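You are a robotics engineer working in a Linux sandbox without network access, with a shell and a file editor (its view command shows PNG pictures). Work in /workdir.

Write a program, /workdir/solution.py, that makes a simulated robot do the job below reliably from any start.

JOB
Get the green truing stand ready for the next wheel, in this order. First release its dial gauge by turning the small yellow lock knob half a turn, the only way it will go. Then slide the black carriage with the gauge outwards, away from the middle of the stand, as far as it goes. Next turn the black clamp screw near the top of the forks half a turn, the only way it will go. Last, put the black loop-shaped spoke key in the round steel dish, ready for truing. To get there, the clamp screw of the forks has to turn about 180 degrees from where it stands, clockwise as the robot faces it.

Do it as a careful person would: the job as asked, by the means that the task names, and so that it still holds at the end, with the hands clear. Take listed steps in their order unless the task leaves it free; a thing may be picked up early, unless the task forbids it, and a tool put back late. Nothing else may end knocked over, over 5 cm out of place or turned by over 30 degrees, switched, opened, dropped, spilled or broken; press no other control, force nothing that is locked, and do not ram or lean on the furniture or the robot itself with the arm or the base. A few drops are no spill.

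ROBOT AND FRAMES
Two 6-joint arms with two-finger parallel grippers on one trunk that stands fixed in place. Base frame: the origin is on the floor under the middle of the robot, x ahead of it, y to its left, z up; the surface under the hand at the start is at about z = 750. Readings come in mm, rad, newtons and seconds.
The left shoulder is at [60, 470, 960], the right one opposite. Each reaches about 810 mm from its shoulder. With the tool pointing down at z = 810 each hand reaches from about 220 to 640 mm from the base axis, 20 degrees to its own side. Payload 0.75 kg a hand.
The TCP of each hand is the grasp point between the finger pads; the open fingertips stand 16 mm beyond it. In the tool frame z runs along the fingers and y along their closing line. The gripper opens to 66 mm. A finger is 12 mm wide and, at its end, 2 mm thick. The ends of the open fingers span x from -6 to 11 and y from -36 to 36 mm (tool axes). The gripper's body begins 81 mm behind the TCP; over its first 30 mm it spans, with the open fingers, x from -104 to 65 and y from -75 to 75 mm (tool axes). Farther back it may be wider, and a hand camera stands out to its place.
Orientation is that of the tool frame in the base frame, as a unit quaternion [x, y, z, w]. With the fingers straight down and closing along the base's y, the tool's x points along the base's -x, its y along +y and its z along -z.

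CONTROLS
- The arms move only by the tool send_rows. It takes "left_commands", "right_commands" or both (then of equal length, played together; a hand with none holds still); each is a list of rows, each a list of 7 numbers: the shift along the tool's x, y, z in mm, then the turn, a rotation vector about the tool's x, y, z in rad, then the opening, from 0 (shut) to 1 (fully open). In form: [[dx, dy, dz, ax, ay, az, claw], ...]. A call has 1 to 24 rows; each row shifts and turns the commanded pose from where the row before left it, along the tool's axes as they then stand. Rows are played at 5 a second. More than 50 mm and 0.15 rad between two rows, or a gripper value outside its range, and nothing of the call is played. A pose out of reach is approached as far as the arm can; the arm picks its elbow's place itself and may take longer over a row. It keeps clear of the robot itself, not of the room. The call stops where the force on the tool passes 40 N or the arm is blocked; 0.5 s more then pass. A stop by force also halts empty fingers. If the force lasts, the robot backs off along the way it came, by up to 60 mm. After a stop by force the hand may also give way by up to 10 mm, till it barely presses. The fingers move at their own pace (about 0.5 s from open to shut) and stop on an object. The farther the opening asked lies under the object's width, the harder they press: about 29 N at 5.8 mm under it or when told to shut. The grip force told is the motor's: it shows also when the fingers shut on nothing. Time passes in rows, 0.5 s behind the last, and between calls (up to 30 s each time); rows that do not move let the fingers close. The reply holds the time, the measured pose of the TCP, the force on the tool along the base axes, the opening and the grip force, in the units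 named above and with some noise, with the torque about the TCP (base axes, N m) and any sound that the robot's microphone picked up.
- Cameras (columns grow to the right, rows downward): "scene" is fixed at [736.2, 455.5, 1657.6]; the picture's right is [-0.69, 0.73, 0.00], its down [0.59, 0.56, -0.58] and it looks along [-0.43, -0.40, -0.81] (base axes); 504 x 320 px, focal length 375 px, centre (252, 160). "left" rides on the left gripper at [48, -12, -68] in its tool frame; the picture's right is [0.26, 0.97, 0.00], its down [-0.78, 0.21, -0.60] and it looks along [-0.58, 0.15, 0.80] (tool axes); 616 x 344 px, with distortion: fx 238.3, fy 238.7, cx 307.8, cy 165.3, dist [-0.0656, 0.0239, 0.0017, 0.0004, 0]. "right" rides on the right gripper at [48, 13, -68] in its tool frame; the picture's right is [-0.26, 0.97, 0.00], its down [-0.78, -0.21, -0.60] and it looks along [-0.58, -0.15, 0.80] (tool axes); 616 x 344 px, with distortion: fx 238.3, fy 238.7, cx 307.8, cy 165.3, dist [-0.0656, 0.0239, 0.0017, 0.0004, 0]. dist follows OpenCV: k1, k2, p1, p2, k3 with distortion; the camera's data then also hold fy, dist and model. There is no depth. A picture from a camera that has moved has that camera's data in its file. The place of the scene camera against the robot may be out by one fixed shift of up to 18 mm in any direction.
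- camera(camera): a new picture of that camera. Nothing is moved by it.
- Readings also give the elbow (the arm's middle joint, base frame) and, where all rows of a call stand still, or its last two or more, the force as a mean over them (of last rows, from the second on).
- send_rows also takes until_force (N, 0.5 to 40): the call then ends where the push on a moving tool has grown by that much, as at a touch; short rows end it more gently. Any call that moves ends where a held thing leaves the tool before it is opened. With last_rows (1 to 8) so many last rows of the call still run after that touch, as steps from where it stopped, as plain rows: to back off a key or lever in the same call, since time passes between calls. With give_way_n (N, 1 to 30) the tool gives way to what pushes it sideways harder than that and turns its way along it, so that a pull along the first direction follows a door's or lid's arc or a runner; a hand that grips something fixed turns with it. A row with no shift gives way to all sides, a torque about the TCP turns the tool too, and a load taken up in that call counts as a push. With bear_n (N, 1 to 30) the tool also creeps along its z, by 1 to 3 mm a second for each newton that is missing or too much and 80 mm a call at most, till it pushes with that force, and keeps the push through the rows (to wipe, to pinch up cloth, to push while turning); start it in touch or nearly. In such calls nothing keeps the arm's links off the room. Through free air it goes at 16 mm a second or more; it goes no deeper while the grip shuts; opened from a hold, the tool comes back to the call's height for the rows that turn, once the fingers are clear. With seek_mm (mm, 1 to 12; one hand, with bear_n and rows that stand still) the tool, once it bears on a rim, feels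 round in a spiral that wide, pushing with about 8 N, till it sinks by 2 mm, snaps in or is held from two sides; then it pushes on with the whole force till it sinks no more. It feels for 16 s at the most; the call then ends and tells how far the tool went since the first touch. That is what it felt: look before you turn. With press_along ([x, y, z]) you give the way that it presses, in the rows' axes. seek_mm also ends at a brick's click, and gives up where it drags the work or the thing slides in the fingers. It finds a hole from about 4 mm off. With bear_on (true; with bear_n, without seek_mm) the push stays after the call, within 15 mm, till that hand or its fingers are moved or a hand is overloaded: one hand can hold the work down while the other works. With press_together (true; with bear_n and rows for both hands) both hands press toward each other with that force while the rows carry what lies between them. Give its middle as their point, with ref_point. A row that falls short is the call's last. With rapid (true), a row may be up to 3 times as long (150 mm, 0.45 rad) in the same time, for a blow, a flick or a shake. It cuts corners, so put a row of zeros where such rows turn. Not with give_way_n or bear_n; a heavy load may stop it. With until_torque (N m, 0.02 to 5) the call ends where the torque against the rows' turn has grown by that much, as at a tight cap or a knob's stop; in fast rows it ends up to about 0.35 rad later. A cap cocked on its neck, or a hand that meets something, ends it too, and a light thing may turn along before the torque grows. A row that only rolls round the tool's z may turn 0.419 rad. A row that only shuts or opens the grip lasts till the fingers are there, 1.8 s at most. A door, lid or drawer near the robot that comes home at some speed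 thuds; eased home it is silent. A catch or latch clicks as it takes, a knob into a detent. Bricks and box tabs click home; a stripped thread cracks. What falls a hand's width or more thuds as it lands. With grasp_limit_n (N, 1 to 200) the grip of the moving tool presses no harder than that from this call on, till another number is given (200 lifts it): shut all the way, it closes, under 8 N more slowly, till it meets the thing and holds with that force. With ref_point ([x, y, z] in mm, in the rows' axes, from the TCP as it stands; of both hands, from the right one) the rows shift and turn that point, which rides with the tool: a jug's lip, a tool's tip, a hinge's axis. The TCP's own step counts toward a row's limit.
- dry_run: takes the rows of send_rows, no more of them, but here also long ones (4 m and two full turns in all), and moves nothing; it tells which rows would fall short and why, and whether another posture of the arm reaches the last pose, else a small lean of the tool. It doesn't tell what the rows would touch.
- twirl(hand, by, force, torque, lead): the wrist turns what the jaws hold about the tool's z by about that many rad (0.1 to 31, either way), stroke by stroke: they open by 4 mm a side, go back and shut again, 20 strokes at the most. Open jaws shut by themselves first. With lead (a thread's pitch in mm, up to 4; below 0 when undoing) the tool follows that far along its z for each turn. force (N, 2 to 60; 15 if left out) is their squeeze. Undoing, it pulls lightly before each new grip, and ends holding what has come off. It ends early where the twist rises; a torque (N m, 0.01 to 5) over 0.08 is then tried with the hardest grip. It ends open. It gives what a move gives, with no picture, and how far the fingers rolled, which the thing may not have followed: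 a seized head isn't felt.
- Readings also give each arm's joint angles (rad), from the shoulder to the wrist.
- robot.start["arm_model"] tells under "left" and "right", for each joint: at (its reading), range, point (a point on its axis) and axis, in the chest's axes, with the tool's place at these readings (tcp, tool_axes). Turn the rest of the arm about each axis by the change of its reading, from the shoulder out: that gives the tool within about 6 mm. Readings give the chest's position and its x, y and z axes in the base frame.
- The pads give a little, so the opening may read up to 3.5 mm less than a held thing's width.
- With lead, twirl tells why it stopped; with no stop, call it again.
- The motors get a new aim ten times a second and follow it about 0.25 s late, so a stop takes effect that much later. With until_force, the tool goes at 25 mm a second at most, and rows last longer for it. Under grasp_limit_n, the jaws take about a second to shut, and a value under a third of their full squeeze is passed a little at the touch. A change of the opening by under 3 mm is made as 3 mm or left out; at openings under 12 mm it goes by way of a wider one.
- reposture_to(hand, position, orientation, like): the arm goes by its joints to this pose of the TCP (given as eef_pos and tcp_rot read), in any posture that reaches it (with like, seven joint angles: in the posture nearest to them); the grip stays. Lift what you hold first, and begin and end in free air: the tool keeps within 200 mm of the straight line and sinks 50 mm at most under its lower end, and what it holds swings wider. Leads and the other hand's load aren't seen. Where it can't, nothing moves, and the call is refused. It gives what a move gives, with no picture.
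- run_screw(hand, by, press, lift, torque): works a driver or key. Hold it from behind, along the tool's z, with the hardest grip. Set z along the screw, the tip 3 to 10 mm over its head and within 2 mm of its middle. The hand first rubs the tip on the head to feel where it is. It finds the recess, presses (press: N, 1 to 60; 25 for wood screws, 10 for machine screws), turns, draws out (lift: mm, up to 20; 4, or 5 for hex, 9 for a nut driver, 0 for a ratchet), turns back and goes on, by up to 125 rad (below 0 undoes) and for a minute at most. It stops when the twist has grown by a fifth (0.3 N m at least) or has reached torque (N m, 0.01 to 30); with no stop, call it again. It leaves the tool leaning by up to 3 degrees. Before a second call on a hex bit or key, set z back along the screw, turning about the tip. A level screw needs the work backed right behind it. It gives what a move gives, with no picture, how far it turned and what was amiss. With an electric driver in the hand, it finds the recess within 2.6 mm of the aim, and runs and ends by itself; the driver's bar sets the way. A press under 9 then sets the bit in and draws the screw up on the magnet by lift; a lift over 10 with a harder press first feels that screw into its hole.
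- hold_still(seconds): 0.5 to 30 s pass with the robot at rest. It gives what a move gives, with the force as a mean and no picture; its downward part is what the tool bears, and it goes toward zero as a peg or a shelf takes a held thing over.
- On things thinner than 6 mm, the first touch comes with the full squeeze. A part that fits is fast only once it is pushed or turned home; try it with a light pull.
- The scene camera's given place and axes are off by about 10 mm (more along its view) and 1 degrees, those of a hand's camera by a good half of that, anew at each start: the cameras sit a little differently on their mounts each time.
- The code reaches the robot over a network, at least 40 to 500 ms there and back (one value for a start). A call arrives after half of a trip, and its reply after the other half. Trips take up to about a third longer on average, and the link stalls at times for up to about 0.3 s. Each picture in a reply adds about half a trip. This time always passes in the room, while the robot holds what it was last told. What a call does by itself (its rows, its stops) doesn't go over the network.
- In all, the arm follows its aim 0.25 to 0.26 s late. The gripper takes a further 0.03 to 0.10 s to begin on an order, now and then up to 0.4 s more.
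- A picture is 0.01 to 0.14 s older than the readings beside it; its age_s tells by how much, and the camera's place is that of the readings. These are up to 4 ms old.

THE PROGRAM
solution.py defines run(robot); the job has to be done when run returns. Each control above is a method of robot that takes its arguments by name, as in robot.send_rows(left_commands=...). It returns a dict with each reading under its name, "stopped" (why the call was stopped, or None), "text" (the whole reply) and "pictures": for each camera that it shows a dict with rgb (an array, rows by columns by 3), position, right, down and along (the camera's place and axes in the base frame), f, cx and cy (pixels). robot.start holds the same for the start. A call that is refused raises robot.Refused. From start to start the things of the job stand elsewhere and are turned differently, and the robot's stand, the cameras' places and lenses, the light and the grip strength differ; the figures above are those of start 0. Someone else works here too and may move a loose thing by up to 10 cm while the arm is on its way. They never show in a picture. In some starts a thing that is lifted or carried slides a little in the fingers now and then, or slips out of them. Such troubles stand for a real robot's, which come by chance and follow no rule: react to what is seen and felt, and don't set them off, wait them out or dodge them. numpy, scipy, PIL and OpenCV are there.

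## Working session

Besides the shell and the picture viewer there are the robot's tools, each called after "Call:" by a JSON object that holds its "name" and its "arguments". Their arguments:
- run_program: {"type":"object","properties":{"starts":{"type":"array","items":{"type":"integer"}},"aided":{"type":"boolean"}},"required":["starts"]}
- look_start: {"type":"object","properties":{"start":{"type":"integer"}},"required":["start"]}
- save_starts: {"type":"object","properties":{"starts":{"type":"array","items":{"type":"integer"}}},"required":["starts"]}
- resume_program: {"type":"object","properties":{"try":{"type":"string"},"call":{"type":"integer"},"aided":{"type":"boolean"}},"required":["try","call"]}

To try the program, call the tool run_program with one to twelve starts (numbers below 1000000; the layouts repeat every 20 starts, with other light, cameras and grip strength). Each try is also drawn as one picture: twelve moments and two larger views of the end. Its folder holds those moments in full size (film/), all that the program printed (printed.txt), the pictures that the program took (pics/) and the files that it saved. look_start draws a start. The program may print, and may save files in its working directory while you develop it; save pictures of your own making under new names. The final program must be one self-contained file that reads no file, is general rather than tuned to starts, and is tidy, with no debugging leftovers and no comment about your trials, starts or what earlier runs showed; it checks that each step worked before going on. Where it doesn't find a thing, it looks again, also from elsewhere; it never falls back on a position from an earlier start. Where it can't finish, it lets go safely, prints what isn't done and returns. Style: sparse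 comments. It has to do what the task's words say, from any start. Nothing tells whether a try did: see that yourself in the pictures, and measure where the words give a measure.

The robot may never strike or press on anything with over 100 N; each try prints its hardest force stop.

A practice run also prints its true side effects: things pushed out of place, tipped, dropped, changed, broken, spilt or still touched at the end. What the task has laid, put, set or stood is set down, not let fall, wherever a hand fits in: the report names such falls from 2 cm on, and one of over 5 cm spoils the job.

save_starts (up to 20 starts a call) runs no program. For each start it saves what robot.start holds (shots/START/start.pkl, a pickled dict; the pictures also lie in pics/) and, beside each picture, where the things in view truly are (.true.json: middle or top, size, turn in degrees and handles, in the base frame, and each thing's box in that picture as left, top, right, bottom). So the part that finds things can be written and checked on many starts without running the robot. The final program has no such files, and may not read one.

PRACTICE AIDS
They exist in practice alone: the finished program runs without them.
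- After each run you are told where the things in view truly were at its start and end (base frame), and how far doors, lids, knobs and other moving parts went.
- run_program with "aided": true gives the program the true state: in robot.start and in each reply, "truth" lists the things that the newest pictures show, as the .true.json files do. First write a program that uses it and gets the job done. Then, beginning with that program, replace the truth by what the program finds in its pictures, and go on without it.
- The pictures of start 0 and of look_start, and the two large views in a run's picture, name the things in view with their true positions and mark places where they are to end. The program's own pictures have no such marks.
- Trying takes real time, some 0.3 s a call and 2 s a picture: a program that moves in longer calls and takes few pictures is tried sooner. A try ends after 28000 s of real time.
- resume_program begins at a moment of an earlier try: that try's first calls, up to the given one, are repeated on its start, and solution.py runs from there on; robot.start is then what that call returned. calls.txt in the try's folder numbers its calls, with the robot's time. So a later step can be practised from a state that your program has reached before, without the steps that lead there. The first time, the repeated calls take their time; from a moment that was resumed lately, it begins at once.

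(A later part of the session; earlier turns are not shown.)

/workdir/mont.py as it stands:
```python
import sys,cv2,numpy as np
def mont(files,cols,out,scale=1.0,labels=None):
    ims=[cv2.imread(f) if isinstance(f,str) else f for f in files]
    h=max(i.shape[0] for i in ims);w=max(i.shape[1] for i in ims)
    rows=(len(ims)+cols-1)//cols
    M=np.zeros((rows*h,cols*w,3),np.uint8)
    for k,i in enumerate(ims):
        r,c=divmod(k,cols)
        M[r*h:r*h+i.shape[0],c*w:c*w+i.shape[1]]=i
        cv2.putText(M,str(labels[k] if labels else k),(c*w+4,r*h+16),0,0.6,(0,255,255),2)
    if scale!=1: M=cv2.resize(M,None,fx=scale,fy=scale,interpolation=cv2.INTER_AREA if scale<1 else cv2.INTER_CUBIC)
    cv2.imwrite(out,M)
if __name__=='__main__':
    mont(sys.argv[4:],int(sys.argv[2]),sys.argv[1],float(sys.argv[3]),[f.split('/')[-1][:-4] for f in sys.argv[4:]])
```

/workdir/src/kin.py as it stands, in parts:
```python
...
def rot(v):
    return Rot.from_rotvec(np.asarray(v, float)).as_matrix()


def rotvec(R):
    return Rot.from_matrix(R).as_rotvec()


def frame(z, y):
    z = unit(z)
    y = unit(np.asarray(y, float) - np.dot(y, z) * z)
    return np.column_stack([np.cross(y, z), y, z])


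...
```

View /workdir/v/a.png

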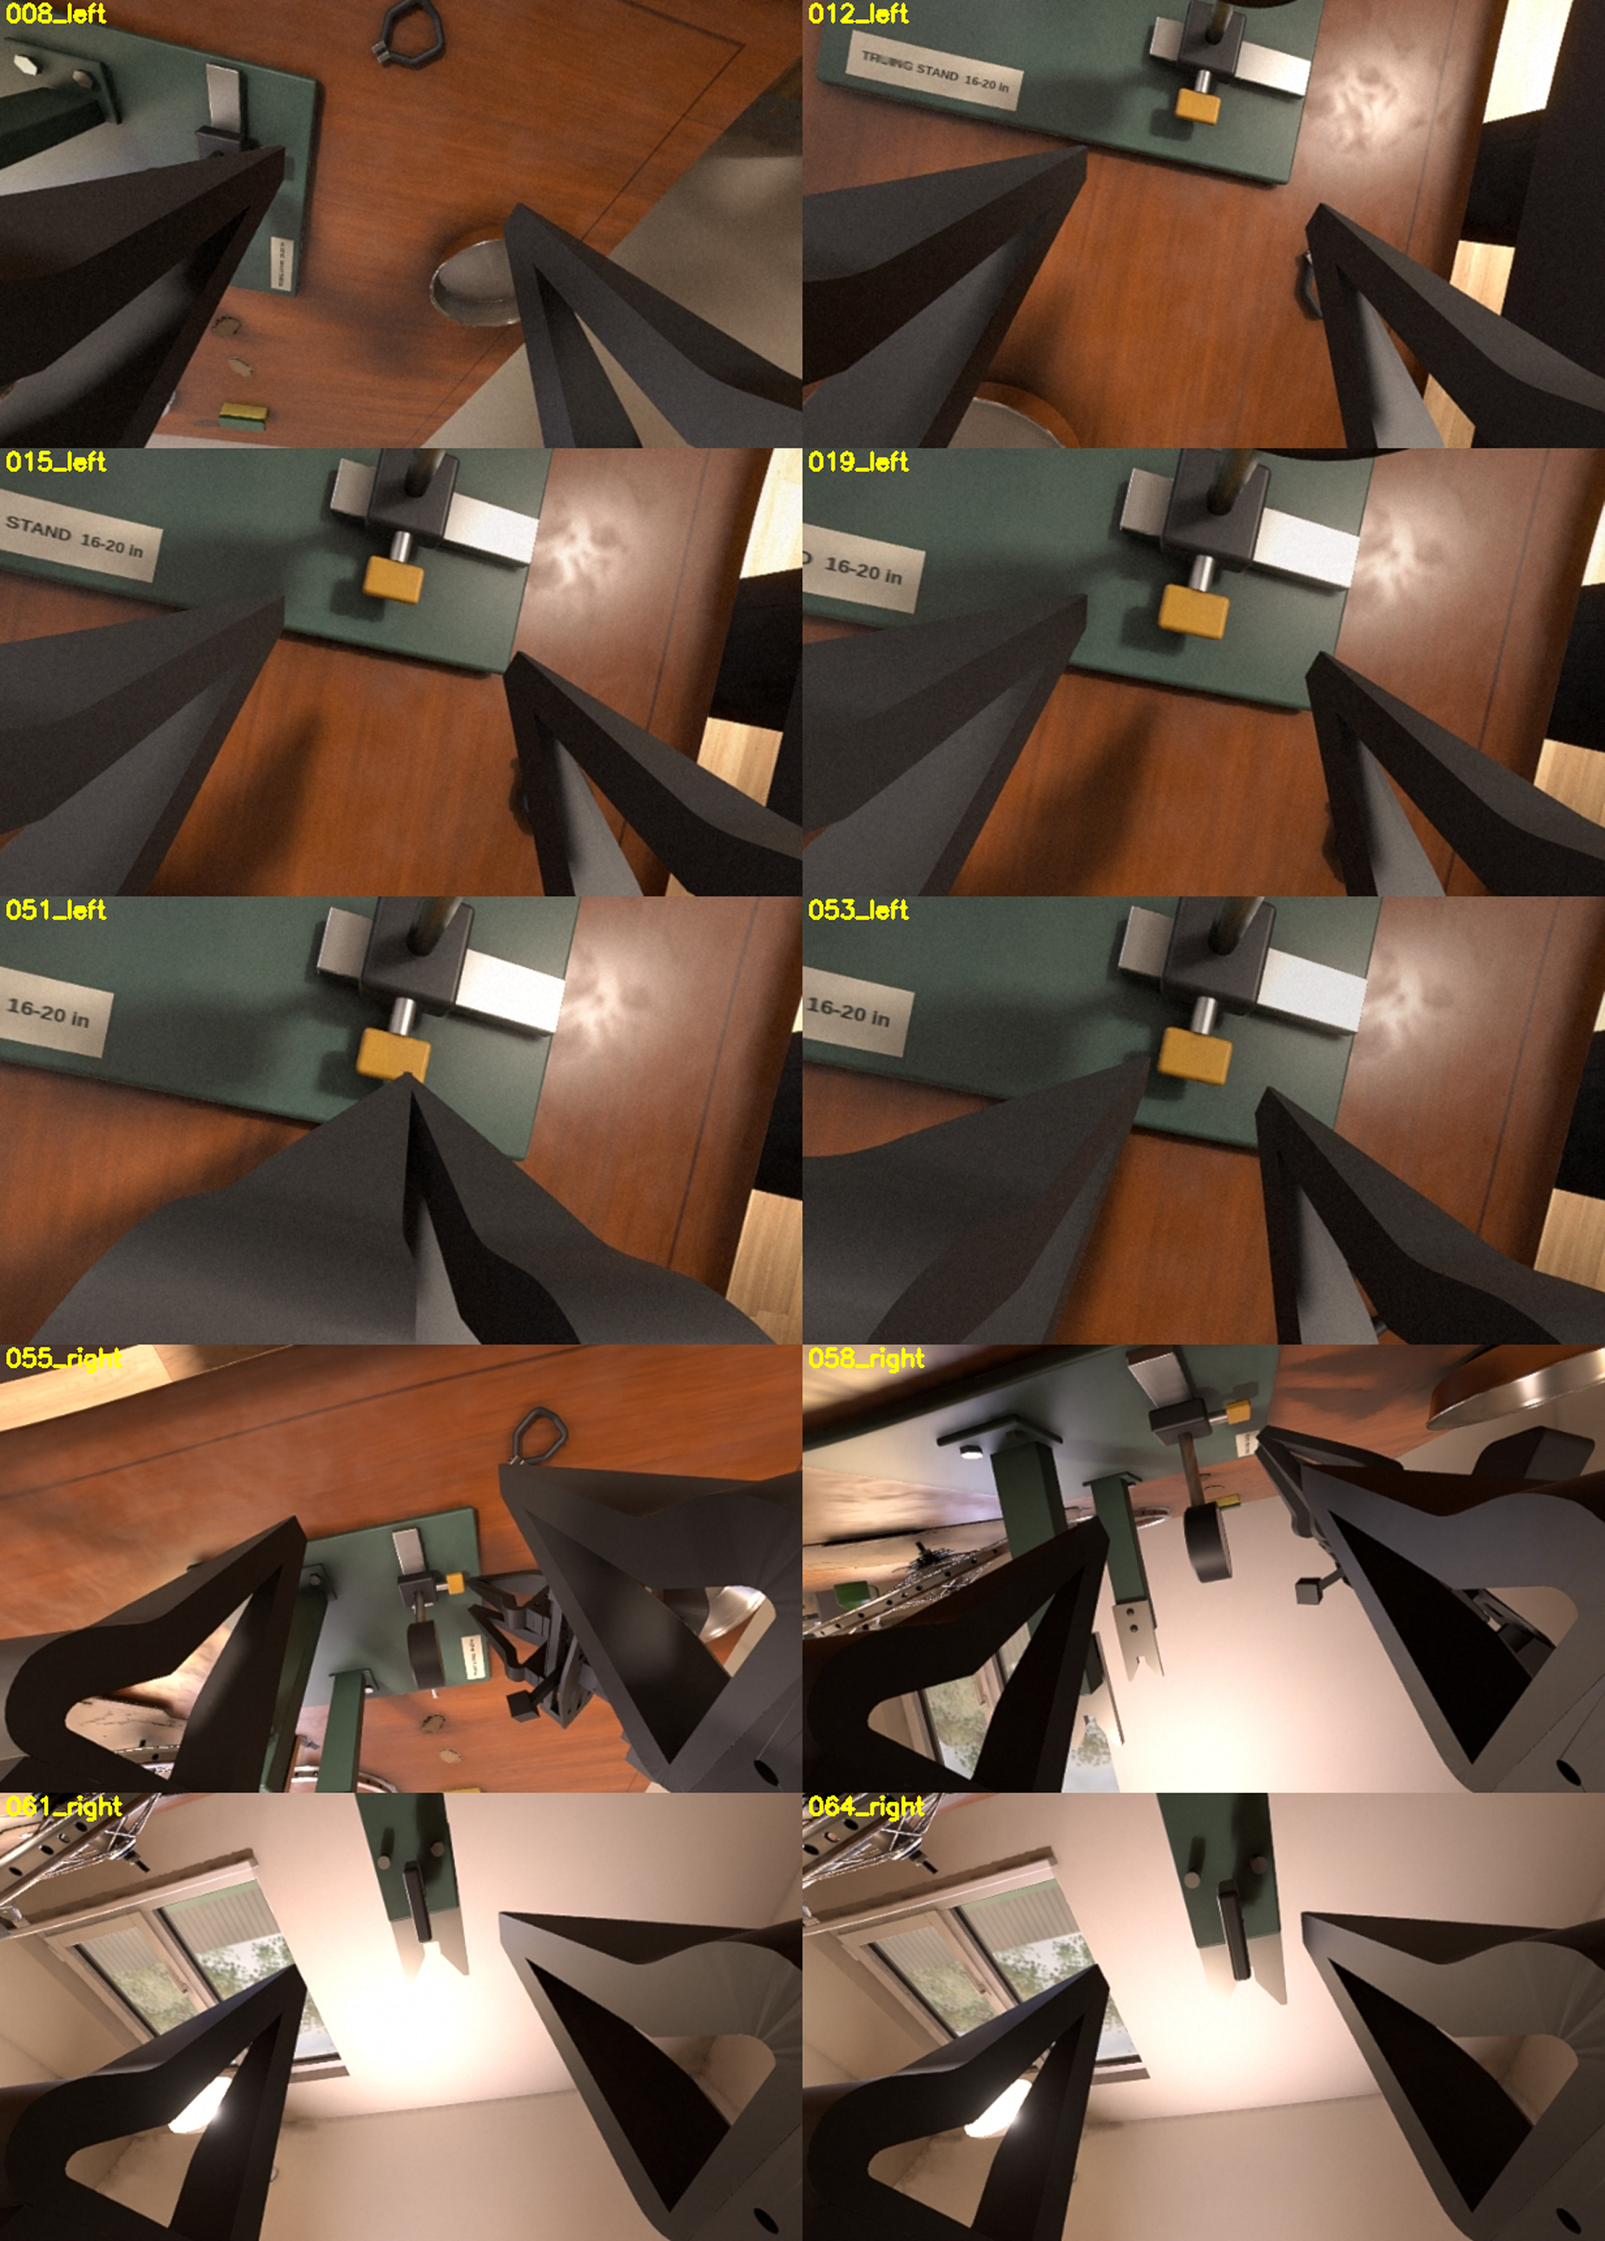

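View /workdir/v/b.png

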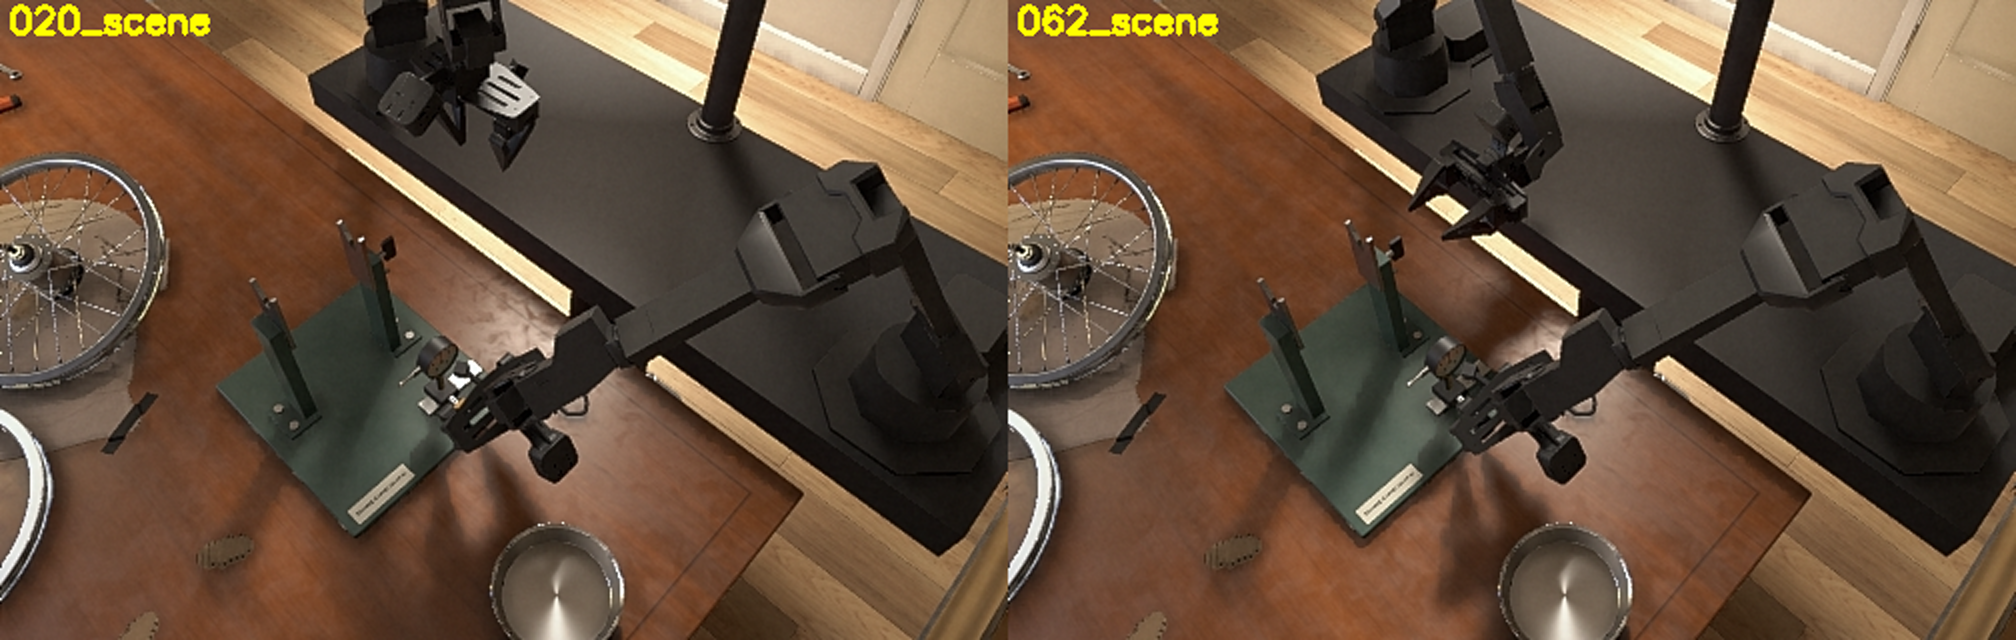

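```bash
cd /workdir; cat > zoom.py <<'E'
import cv2,numpy as np,sys
def zoom(im,b,k,grid=20,gamma=1.0):
    if isinstance(im,str): im=cv2.imread(im)
    if gamma!=1: im=(255*(im/255.)**gamma).astype(np.uint8)
    c=cv2.resize(im[b[1]:b[3],b[0]:b[2]],None,fx=k,fy=k,interpolation=cv2.INTER_CUBIC)
    if grid:
        for x in range(-(-b[0]//grid)*grid,b[2],grid):
            X=int((x-b[0]+.5)*k); cv2.line(c,(X,0),(X,8),(255,255,0),1); cv2.putText(c,str(x),(X-12,20),0,0.4,(255,255,0),1)
            for y in range(-(-b[1]//grid)*grid,b[3],grid):
                cv2.circle(c,(X,int((y-b[1]+.5)*k)),1,(255,255,0),-1)
        for y in range(-(-b[1]//grid)*grid,b[3],grid):
            Y=int((y-b[1]+.5)*k); cv2.putText(c,str(y),(0,Y+4),0,0.4,(255,255,0),1)
    return c
E
python3 -c "
from zoom import *;from mont import mont
P='runs/002_start0/pics/'
mont([zoom(P+'012_left.png',(0,0,420,200),3.5,gamma=.7),zoom(P+'058_right.png',(60,0,480,200),3.5,gamma=.7)],1,'v/a.png')
"
```

```text
(no output)
```

View /workdir/v/a.png

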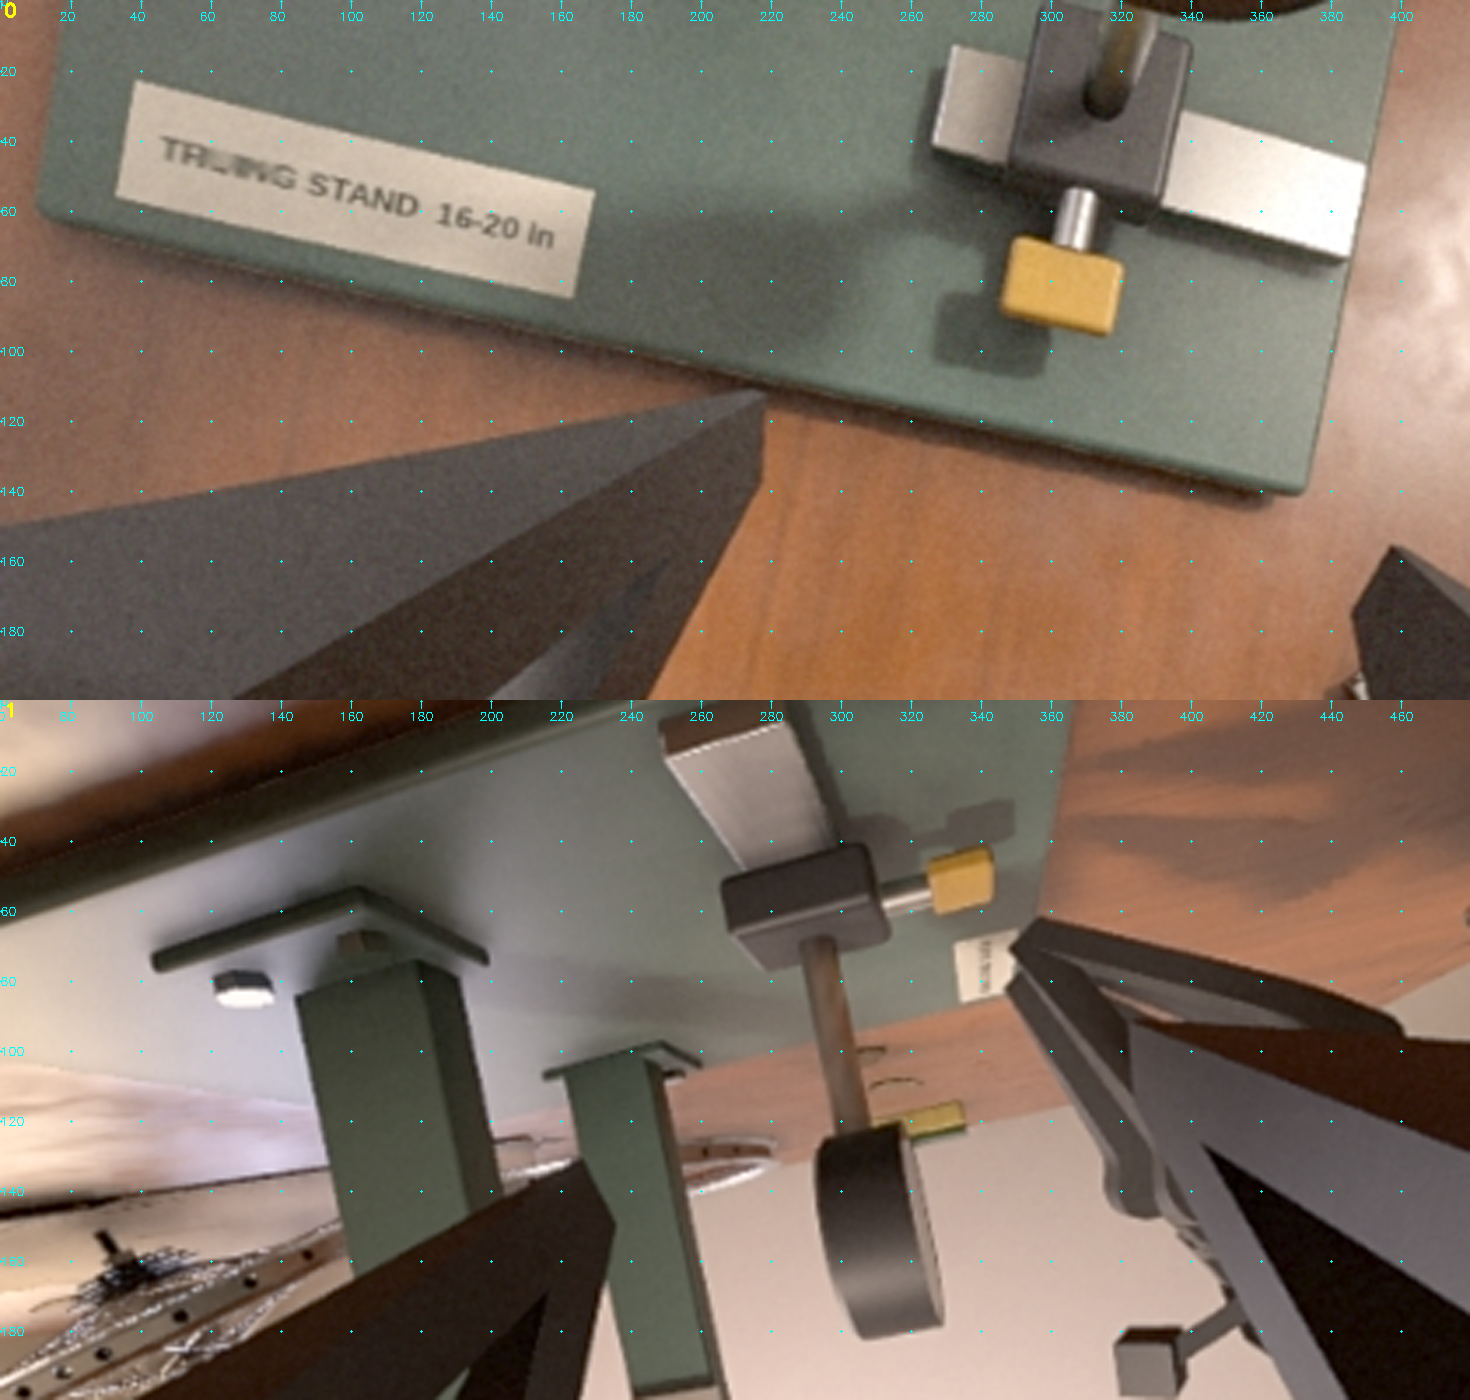

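```bash
cd /workdir; cat > src/cam.py <<'E'
import cv2
from scipy import ndimage


class View:
    """A picture with its camera; R and t (columns: right, down, along) may be refined."""

    def __init__(self, pic):
        self.rgb = np.asarray(pic["rgb"])
        self.h, self.w = self.rgb.shape[:2]
        self.t = np.array(pic["position"], float)
        self.R = Rot.from_matrix(np.column_stack([pic["right"], pic["down"], pic["along"]])).as_matrix()
        self.f = np.array([pic["f"], pic.get("fy", pic["f"])], float)
        self.c = np.array([pic["cx"], pic["cy"]], float)
        self.dist = np.array(pic.get("dist", np.zeros(5)), float)

    def bend(self, x, y):
        k1, k2, p1, p2, k3 = self.dist
        r2 = np.minimum(x * x + y * y, 4.0)
        s = 1 + r2 * (k1 + r2 * (k2 + r2 * k3))
        return np.stack([x * s + 2 * p1 * x * y + p2 * (r2 + 2 * x * x),
                         y * s + p1 * (r2 + 2 * y * y) + 2 * p2 * x * y], -1)

    def project(self, P, R=None, t=None):
        Q = (np.asarray(P, float) - (self.t if t is None else t)) @ (self.R if R is None else R)
        z = np.maximum(Q[..., 2], 1.0)
        return self.bend(Q[..., 0] / z, Q[..., 1] / z) * self.f + self.c

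    def rays(self, uv):
        goal = (np.asarray(uv, float) - self.c) / self.f
        xy = goal.copy()
        for _ in range(12):
            xy += goal - self.bend(xy[..., 0], xy[..., 1])
        return np.concatenate([xy, np.ones(xy.shape[:-1] + (1,))], -1) @ self.R.T

    def on_level(self, uv, z):
        d = self.rays(uv)
        return self.t + d * ((z - self.t[2]) / np.minimum(d[..., 2], -1e-3))[..., None]

    def inside(self, uv, margin=0):
        return ((uv[..., 0] >= margin) & (uv[..., 0] <= self.w - 1 - margin)
                & (uv[..., 1] >= margin) & (uv[..., 1] <= self.h - 1 - margin))
E
cat > dev.py <<'E'
import sys,json,pickle,glob,os
import numpy as np,cv2
np.set_printoptions(precision=2,suppress=True,linewidth=160)
from mont import mont
from zoom import zoom
def load(*parts):
    g={}
    exec('\n'.join(open(f'/workdir/src/{p}.py').read() for p in parts),g)
    return g
def pic(path):
    path=path[:-4] if path.endswith('.png') else path
    d=json.load(open(path+'.json')); d['rgb']=cv2.imread(path+'.png')[...,::-1].copy(); return d
E
cat > t1.py <<'E'
from dev import *
globals().update(load('kin','cam'))
from scipy.optimize import least_squares
P='runs/002_start0/pics/'
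O=np.array([500,-65,750.])
v=View(pic(P+'012_left'))
def px(x,y,o=(0,0),k=3.5): return np.array([x/k-.5+o[0],y/k-.5+o[1]])
uv=np.array([px(38,212),px(1306,494),px(1063,283)])
W=np.array([[140,155,12],[-140,155,12],[-69,123,31]])+O
print(v.project(W),uv)
def res(x): return np.r_[(v.project(W,rot(x[:3])@v.R,v.t+x[3:])-uv).ravel(),x[:3]*30,x[3:]/10]
x=least_squares(res,np.zeros(6)).x; print(np.degrees(x[:3]),x[3:])
v.R=rot(x[:3])@v.R; v.t=v.t+x[3:]
for n,z,pts in [('label',12,[(135,80),(596,191),(573,298),(115,195)]),('rail',20,[(952,44),(1366,165),(1346,258),(932,143)]),('block',40,[(1193,42),(1163,203),(1008,165)]),('pad',34,[(1014,236),(1124,260),(1112,337),(1000,308)])]:
    print(n,v.on_level(np.array([px(*p) for p in pts]),750+z)-O)
E
python3 t1.py
```

```text
[[ 24.97  61.76]
 [370.3  138.05]
 [303.67  76.98]] [[ 10.36  60.07]
 [372.64 140.64]
 [303.21  80.36]]
[0.43 0.62 0.18] [ 1.87 -5.   -6.01]
label [[128.44 123.39  12.  ]
 [ 36.93 122.74  12.  ]
 [ 36.86 147.34  12.  ]
 [128.3  147.59  12.  ]]
rail [[ -33.7    73.38   20.  ]
 [-136.06   72.73   20.  ]
 [-135.56   96.61   20.  ]
 [ -34.09   96.78   20.  ]]
block [[-84.48  69.85  40.  ]
 [-85.13 105.39  40.  ]
 [-52.14 106.35  40.  ]]
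pad [[-56.32 118.04  34.  ]
 [-80.3  117.01  34.  ]
 [-81.12 133.9   34.  ]
 [-56.57 133.67  34.  ]]
```

```bash
cd /workdir; cat > src/fit.py <<'E'
class Solid:
    """A convex prism: a polygon in the x-y plane of `axes`, drawn from z0 to z1."""

    def __init__(self, name, cue, outline, z0, z1, origin=(0, 0, 0), axes=np.eye(3)):
        self.name, self.cue = name, cue
        a = np.array(outline, float)
        n = len(a)
        b = np.roll(a, -1, 0)
        side = np.column_stack([b[:, 1] - a[:, 1], a[:, 0] - b[:, 0], np.zeros(n)])
        side /= np.linalg.norm(side, axis=1)[:, None]
        self.normals = np.vstack([side, [0, 0, -1], [0, 0, 1]]) @ axes.T
        self.corners = np.vstack([np.c_[a, np.full(n, z0)], np.c_[a, np.full(n, z1)]]) @ axes.T + origin
        self.offsets = (self.normals * self.corners[list(range(n)) + [0, n]]).sum(1)
        i = np.arange(n)
        j = (i + 1) % n
        self.edges = np.vstack([np.c_[i, j, i, np.full(n, n)], np.c_[i + n, j + n, i, np.full(n, n + 1)],
                                np.c_[j, j + n, i, j]])

    def outline(self, eye):
        front = self.normals @ eye > self.offsets
        return self.edges[front[self.edges[:, 2]] != front[self.edges[:, 3]], :2]

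    def hides(self, P, eye, margin=0.0):
        den = (eye - P) @ self.normals.T
        num = self.offsets + margin - P @ self.normals.T
        s = num / np.where(np.abs(den) < 1e-9, 1e-9, den)
        enter = np.where(den < 0, s, -np.inf).max(1)
        leave = np.where(den >= 0, s, np.inf).min(1)
        return (leave > np.maximum(enter, 0.002)) & (enter < 1)


def box(name, cue, centre, half, axes=np.eye(3)):
    x, y, z = half
    return Solid(name, cue, [(-x, -y), (x, -y), (x, y), (-x, y)], -z, z, np.array(centre, float), axes)


def rod(name, cue, centre, axis, radius, half, sides=16):
    a = (np.arange(sides) + 0.5) * 2 * np.pi / sides
    axes = frame(axis, np.roll(axis, 1))
    return Solid(name, cue, radius * np.c_[np.cos(a), np.sin(a)], -half, half, np.array(centre, float), axes)


class Cues:
    """Per-pixel contrast measures of a picture, insensitive to its brightness."""

    def __init__(self, view):
        rgb = cv2.GaussianBlur(view.rgb.astype(np.float32), (0, 0), 0.7)
        self.rgb = rgb

    def along(self, uv):
        m = uv.astype(np.float32)
        return cv2.remap(self.rgb, m[..., 0], m[..., 1], cv2.INTER_LINEAR, borderMode=cv2.BORDER_REPLICATE)
E
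cat > cal.py <<'E'
from dev import *
globals().update(load('kin','cam','fit'))
from scipy.optimize import least_squares
X,Y,Z=np.eye(3)
PAR=dict(pz0=3,pz1=12,px=140,py=155,
 lx0=37,lx1=128,ly0=123,ly1=147.5,
 rx0=-136,rx1=-34,ry=86,rw=12,rz=20,
 bx=16,by=18.5,bz0=20,bz1=41,
 kx=12,ky0=116,ky1=132,kt=3,sr=3.5,pr=5,
 gr=28,gy0=75,gy1=97,
 ux0=-85,ux1=-66,uw=20,uz=205,vx0=66,vx1=85,vz=205,
 fx0=-112,fx1=-60,fw=30,fz=17,
 wx0=-115,wx1=-97,wr=18,wt=3,
 )
def bx(n,c,x0,x1,y0,y1,z0,z1): return box(n,c,[(x0+x1)/2,(y0+y1)/2,(z0+z1)/2],[(x1-x0)/2,(y1-y0)/2,(z1-z0)/2])
def model(p,knob=0,slide=0,screw=0):
    class A:pass
    a=A();a.__dict__.update(p)
    cx=-69-slide
    return [bx('plate','g',-a.px,a.px,-a.py,a.py,a.pz0,a.pz1),
     bx('label','a',a.lx0,a.lx1,a.ly0,a.ly1,a.pz1,a.pz1+.2),
     bx('rail','a',a.rx0,a.rx1,a.ry-a.rw,a.ry+a.rw,a.pz1,a.rz),
     bx('block','a',cx-a.bx,cx+a.bx,86-a.by,86+a.by,a.bz0,a.bz1),
     box('knob','a',[cx,(a.ky0+a.ky1)/2,31],[a.kx,(a.ky1-a.ky0)/2,a.kt],rot(Y*knob)),
     rod('shaft','a',[cx,110,31],Y,a.sr,8),
     rod('stem','a',[cx,86,65],Z,a.pr,30),
     rod('gauge','a',[cx,(a.gy0+a.gy1)/2,113],Y,a.gr,(a.gy1-a.gy0)/2,32),
     bx('near','a',a.ux0,a.ux1,-35-a.uw,-35+a.uw,a.pz1,a.uz),
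     bx('far','a',a.vx0,a.vx1,-35-a.uw,-35+a.uw,a.pz1,a.vz),
     bx('foot','a',a.fx0,a.fx1,-35-a.fw,-35+a.fw,a.pz1,a.fz),
     box('wing','a',[(a.wx0+a.wx1)/2,-35,190],[(a.wx1-a.wx0)/2,a.wt,a.wr],rot(X*screw)),
    ]
def samples(v,sol,step=4):
    out=[]
    for k,s in enumerate(sol):
        for a,b in s.outline(v.t):
            A,B=s.corners[a],s.corners[b]
            L=np.linalg.norm(B-A); dist=np.linalg.norm((A+B)/2-v.t)
            n=max(1,min(60,int(L*v.f[0]/dist/step)))
            m=min(1.5/L,.3)
            for u in m+(1-2*m)*(np.arange(n)+.5)/n: out.append((k,a,b,u))
    I=np.array(out)
    P,T=pts(I,sol)
    uv=v.project(P)
    ok=v.inside(uv,4)&((P-v.t)@v.R[:,2]>20)&(np.abs(((P-v.t)@v.R)[:,0]/((P-v.t)@v.R)[:,2])<1.6)
    for k,s in enumerate(sol):
        ok&=~(s.hides(P+[0,0,.3],v.t)&(I[:,0]!=k))
    if hasattr(v,'mask'):
        ok[ok]&=~v.mask[uv[ok,1].astype(int),uv[ok,0].astype(int)]
    I,P,T,uv=I[ok],P[ok],T[ok],uv[ok]
    d=v.project(P+T*.1)-uv; d/=np.linalg.norm(d,axis=1)[:,None]
    n=np.c_[d[:,1],-d[:,0]]
    C=np.array([s.corners.mean(0) for s in sol])[I[:,0].astype(int)]
    Q=P+(C-P)*.02
    n*=np.sign(((uv-v.project(Q))*n).sum(1))[:,None]
    return I,uv,n
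def pts(I,sol):
    off=np.cumsum([0]+[len(s.corners) for s in sol]); V=np.vstack([s.corners for s in sol])
    o=off[I[:,0].astype(int)]
    A,B=V[o+I[:,1].astype(int)],V[o+I[:,2].astype(int)]
    return A+(B-A)*I[:,3:4],B-A
def search(v,uv,n,r):
    if not hasattr(v,'cu'): v.cu=Cues(v)
    s=np.arange(-r-.5,r+.51,.5)
    t=np.c_[-n[:,1],n[:,0]]
    c=sum(v.cu.along(uv[:,None]+t[:,None]*o+n[:,None]*s[None,:,None]) for o in(-1,0,1))/3
    g=c[:,2:]-c[:,:-2]; m=(c[:,2:]+c[:,:-2]).mean(2)/2+25
    ch=g-g.mean(2,keepdims=True)*((c[:,2:]+c[:,:-2])/2+25)/m[...,None]
    G=np.sqrt(g.mean(2)**2+6*(ch**2).mean(2))/np.sqrt(m*100)
    s=s[1:-1]
    pk=np.zeros_like(G); pk[:,1:-1]=G[:,1:-1]*((G[:,1:-1]>=G[:,2:])&(G[:,1:-1]>G[:,:-2]))
    k=np.clip((np.minimum(pk,.12)*np.exp(-.5*(s/(r*.7))**2)).argmax(1),1,len(s)-2); i=np.arange(len(k))
    a,b,c_=G[i,k-1],G[i,k],G[i,k+1]
    return s[k]+.25*np.clip((a-c_)/(a-2*b+c_-1e-9),-1,1),np.clip(pk[i,k]/.05-.3,0,1)
def draw(v,sol,k=2,b=None):
    I,uv,n=samples(v,sol,2)
    b=b or (0,0,v.w,v.h)
    im=zoom(v.rgb[...,::-1].copy(),b,k,0,.7)
    for p in uv: cv2.circle(im,tuple(np.round((p+.5-b[:2])*k-.5).astype(int)),0 if k<3 else 1,(255,0,255),-1)
    return im
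def fitpose(v,sol,rs=(10,7,5,3,2)):
    for r in rs:
        I,uv,n=samples(v,sol); d,w=search(v,uv,n,r); P,_=pts(I,sol); tg=uv+n*d[:,None]
        f=lambda x:np.r_[((v.project(P,rot(x[:3])@v.R,v.t+x[3:])-tg)*n).sum(1)*w,x[:3]*10,x[3:]/30]
        x=least_squares(f,np.zeros(6),loss='cauchy',f_scale=r/5,x_scale=[.01]*3+[2]*3).x
        v.R=rot(x[:3])@v.R; v.t=v.t+x[3:]
    return np.mean((np.abs(d)<1)&(w>.3))
E
cat > t2.py <<'E'
from cal import *
O=np.array([500,-65,750.])
P='runs/002_start0/pics/'
ims=[]
for nm in ['000_right','008_left','012_left','055_right','058_right','061_right']:
    v=View(pic(P+nm)); v.t-=O; t0,R0=v.t.copy(),v.R.copy()
    sol=model(PAR)
    q=fitpose(v,sol)
    print(nm,q,v.t-t0,np.degrees(rotvec(v.R@R0.T)))
    ims.append(draw(v,sol,2,(0,0,440,320)))
mont(ims,2,'v/a.png')
E
python3 t2.py
```

```text
000_right 0.7601809954751131 [-1.65 -0.61  9.72] [1.39 1.51 2.76]
008_left 0.3673469387755102 [ -5.19   1.25 -16.14] [-0.79 -1.89 -0.02]
012_left 0.6938775510204082 [-6.5  -7.45 -0.3 ] [ 1.76 -1.64  0.49]
055_right 0.4344978165938865 [-2.25  6.69 13.39] [0.69 1.85 0.1 ]
058_right 0.2495446265938069 [ 0.74  8.49 10.12] [-0.27  2.61 -1.72]
061_right 0.3425925925925926 [30.71  2.73 -8.78] [-0.38 -5.43 -3.97]
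```

View /workdir/v/a.png

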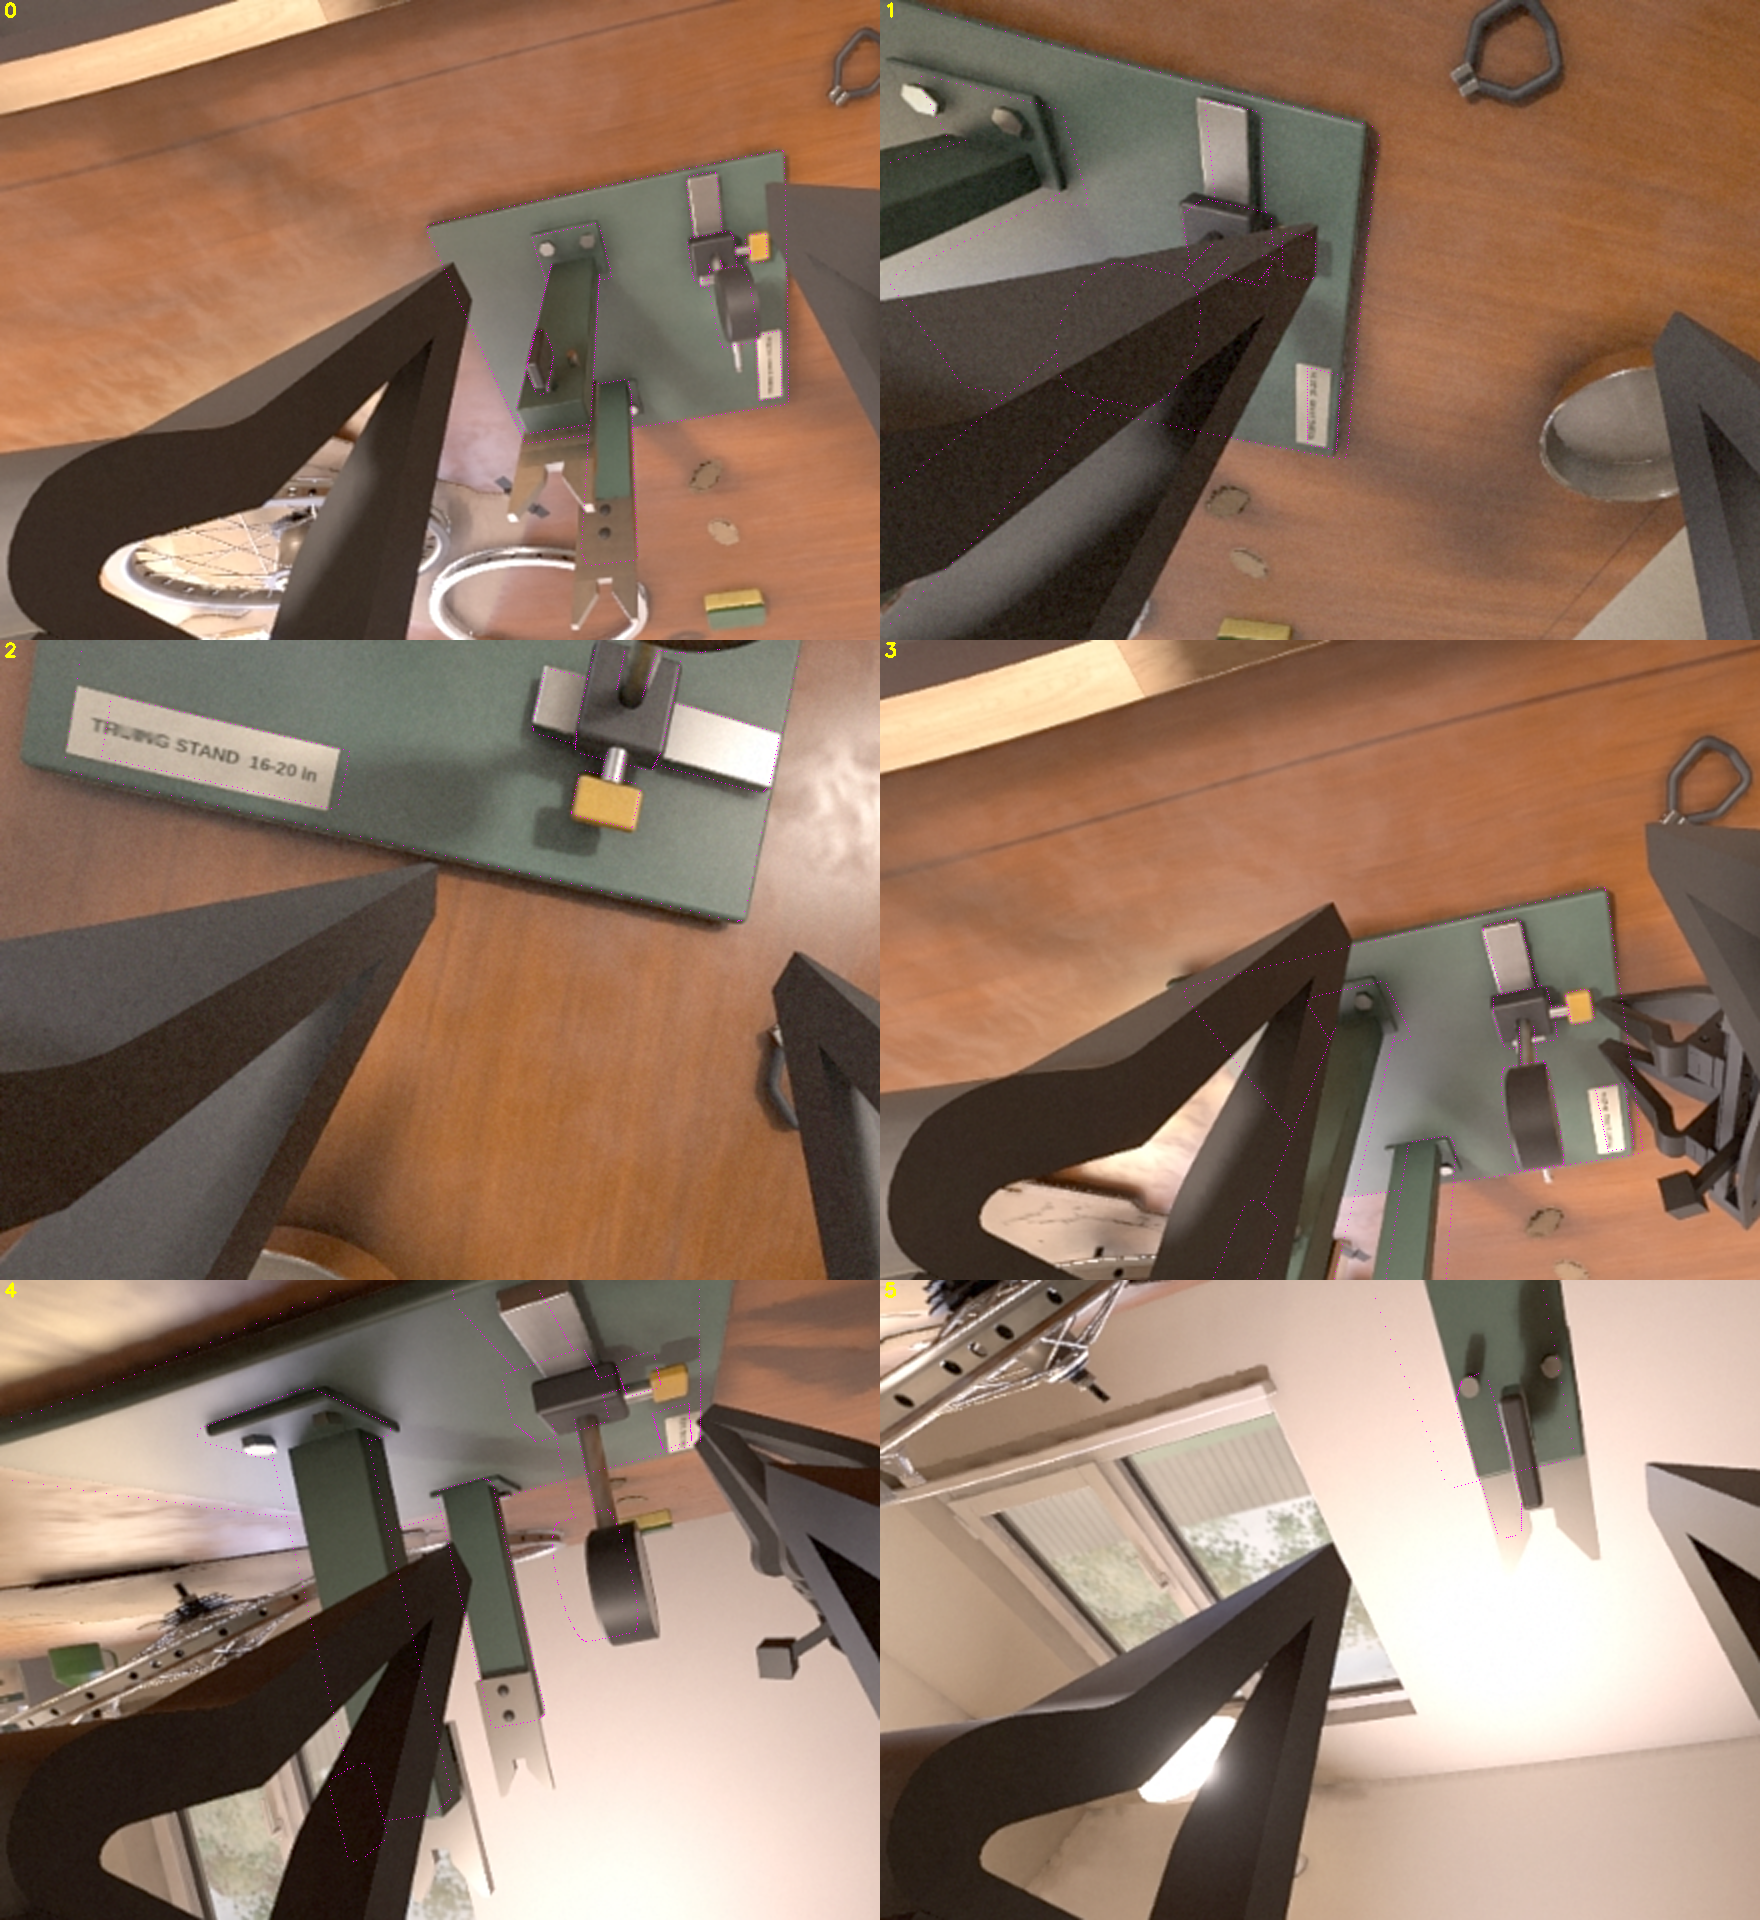

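```bash
cd /workdir; python3 -c "
from dev import *
P='runs/002_start0/pics/'
mont([zoom(P+'019_left.png',(0,90,616,344),2.5,gamma=.5),zoom(P+'053_left.png',(0,90,616,344),2.5,gamma=.5),zoom(P+'064_right.png',(0,70,616,344),2.5,gamma=.5)],1,'v/a.png')
d=pickle.load(open('runs/002_start0/log.pkl','rb'))
print(d[3][2]['text'],d[3][2]['taken'])
"; grep -n "gripper" runs/002_start0/calls.txt | head -3; tail -3 runs/002_start0/calls.txt | cut -c1-300
```

```text
taken 
53 58.8 s camera
54 60.2 s send_rows
55 60.6 s camera
```

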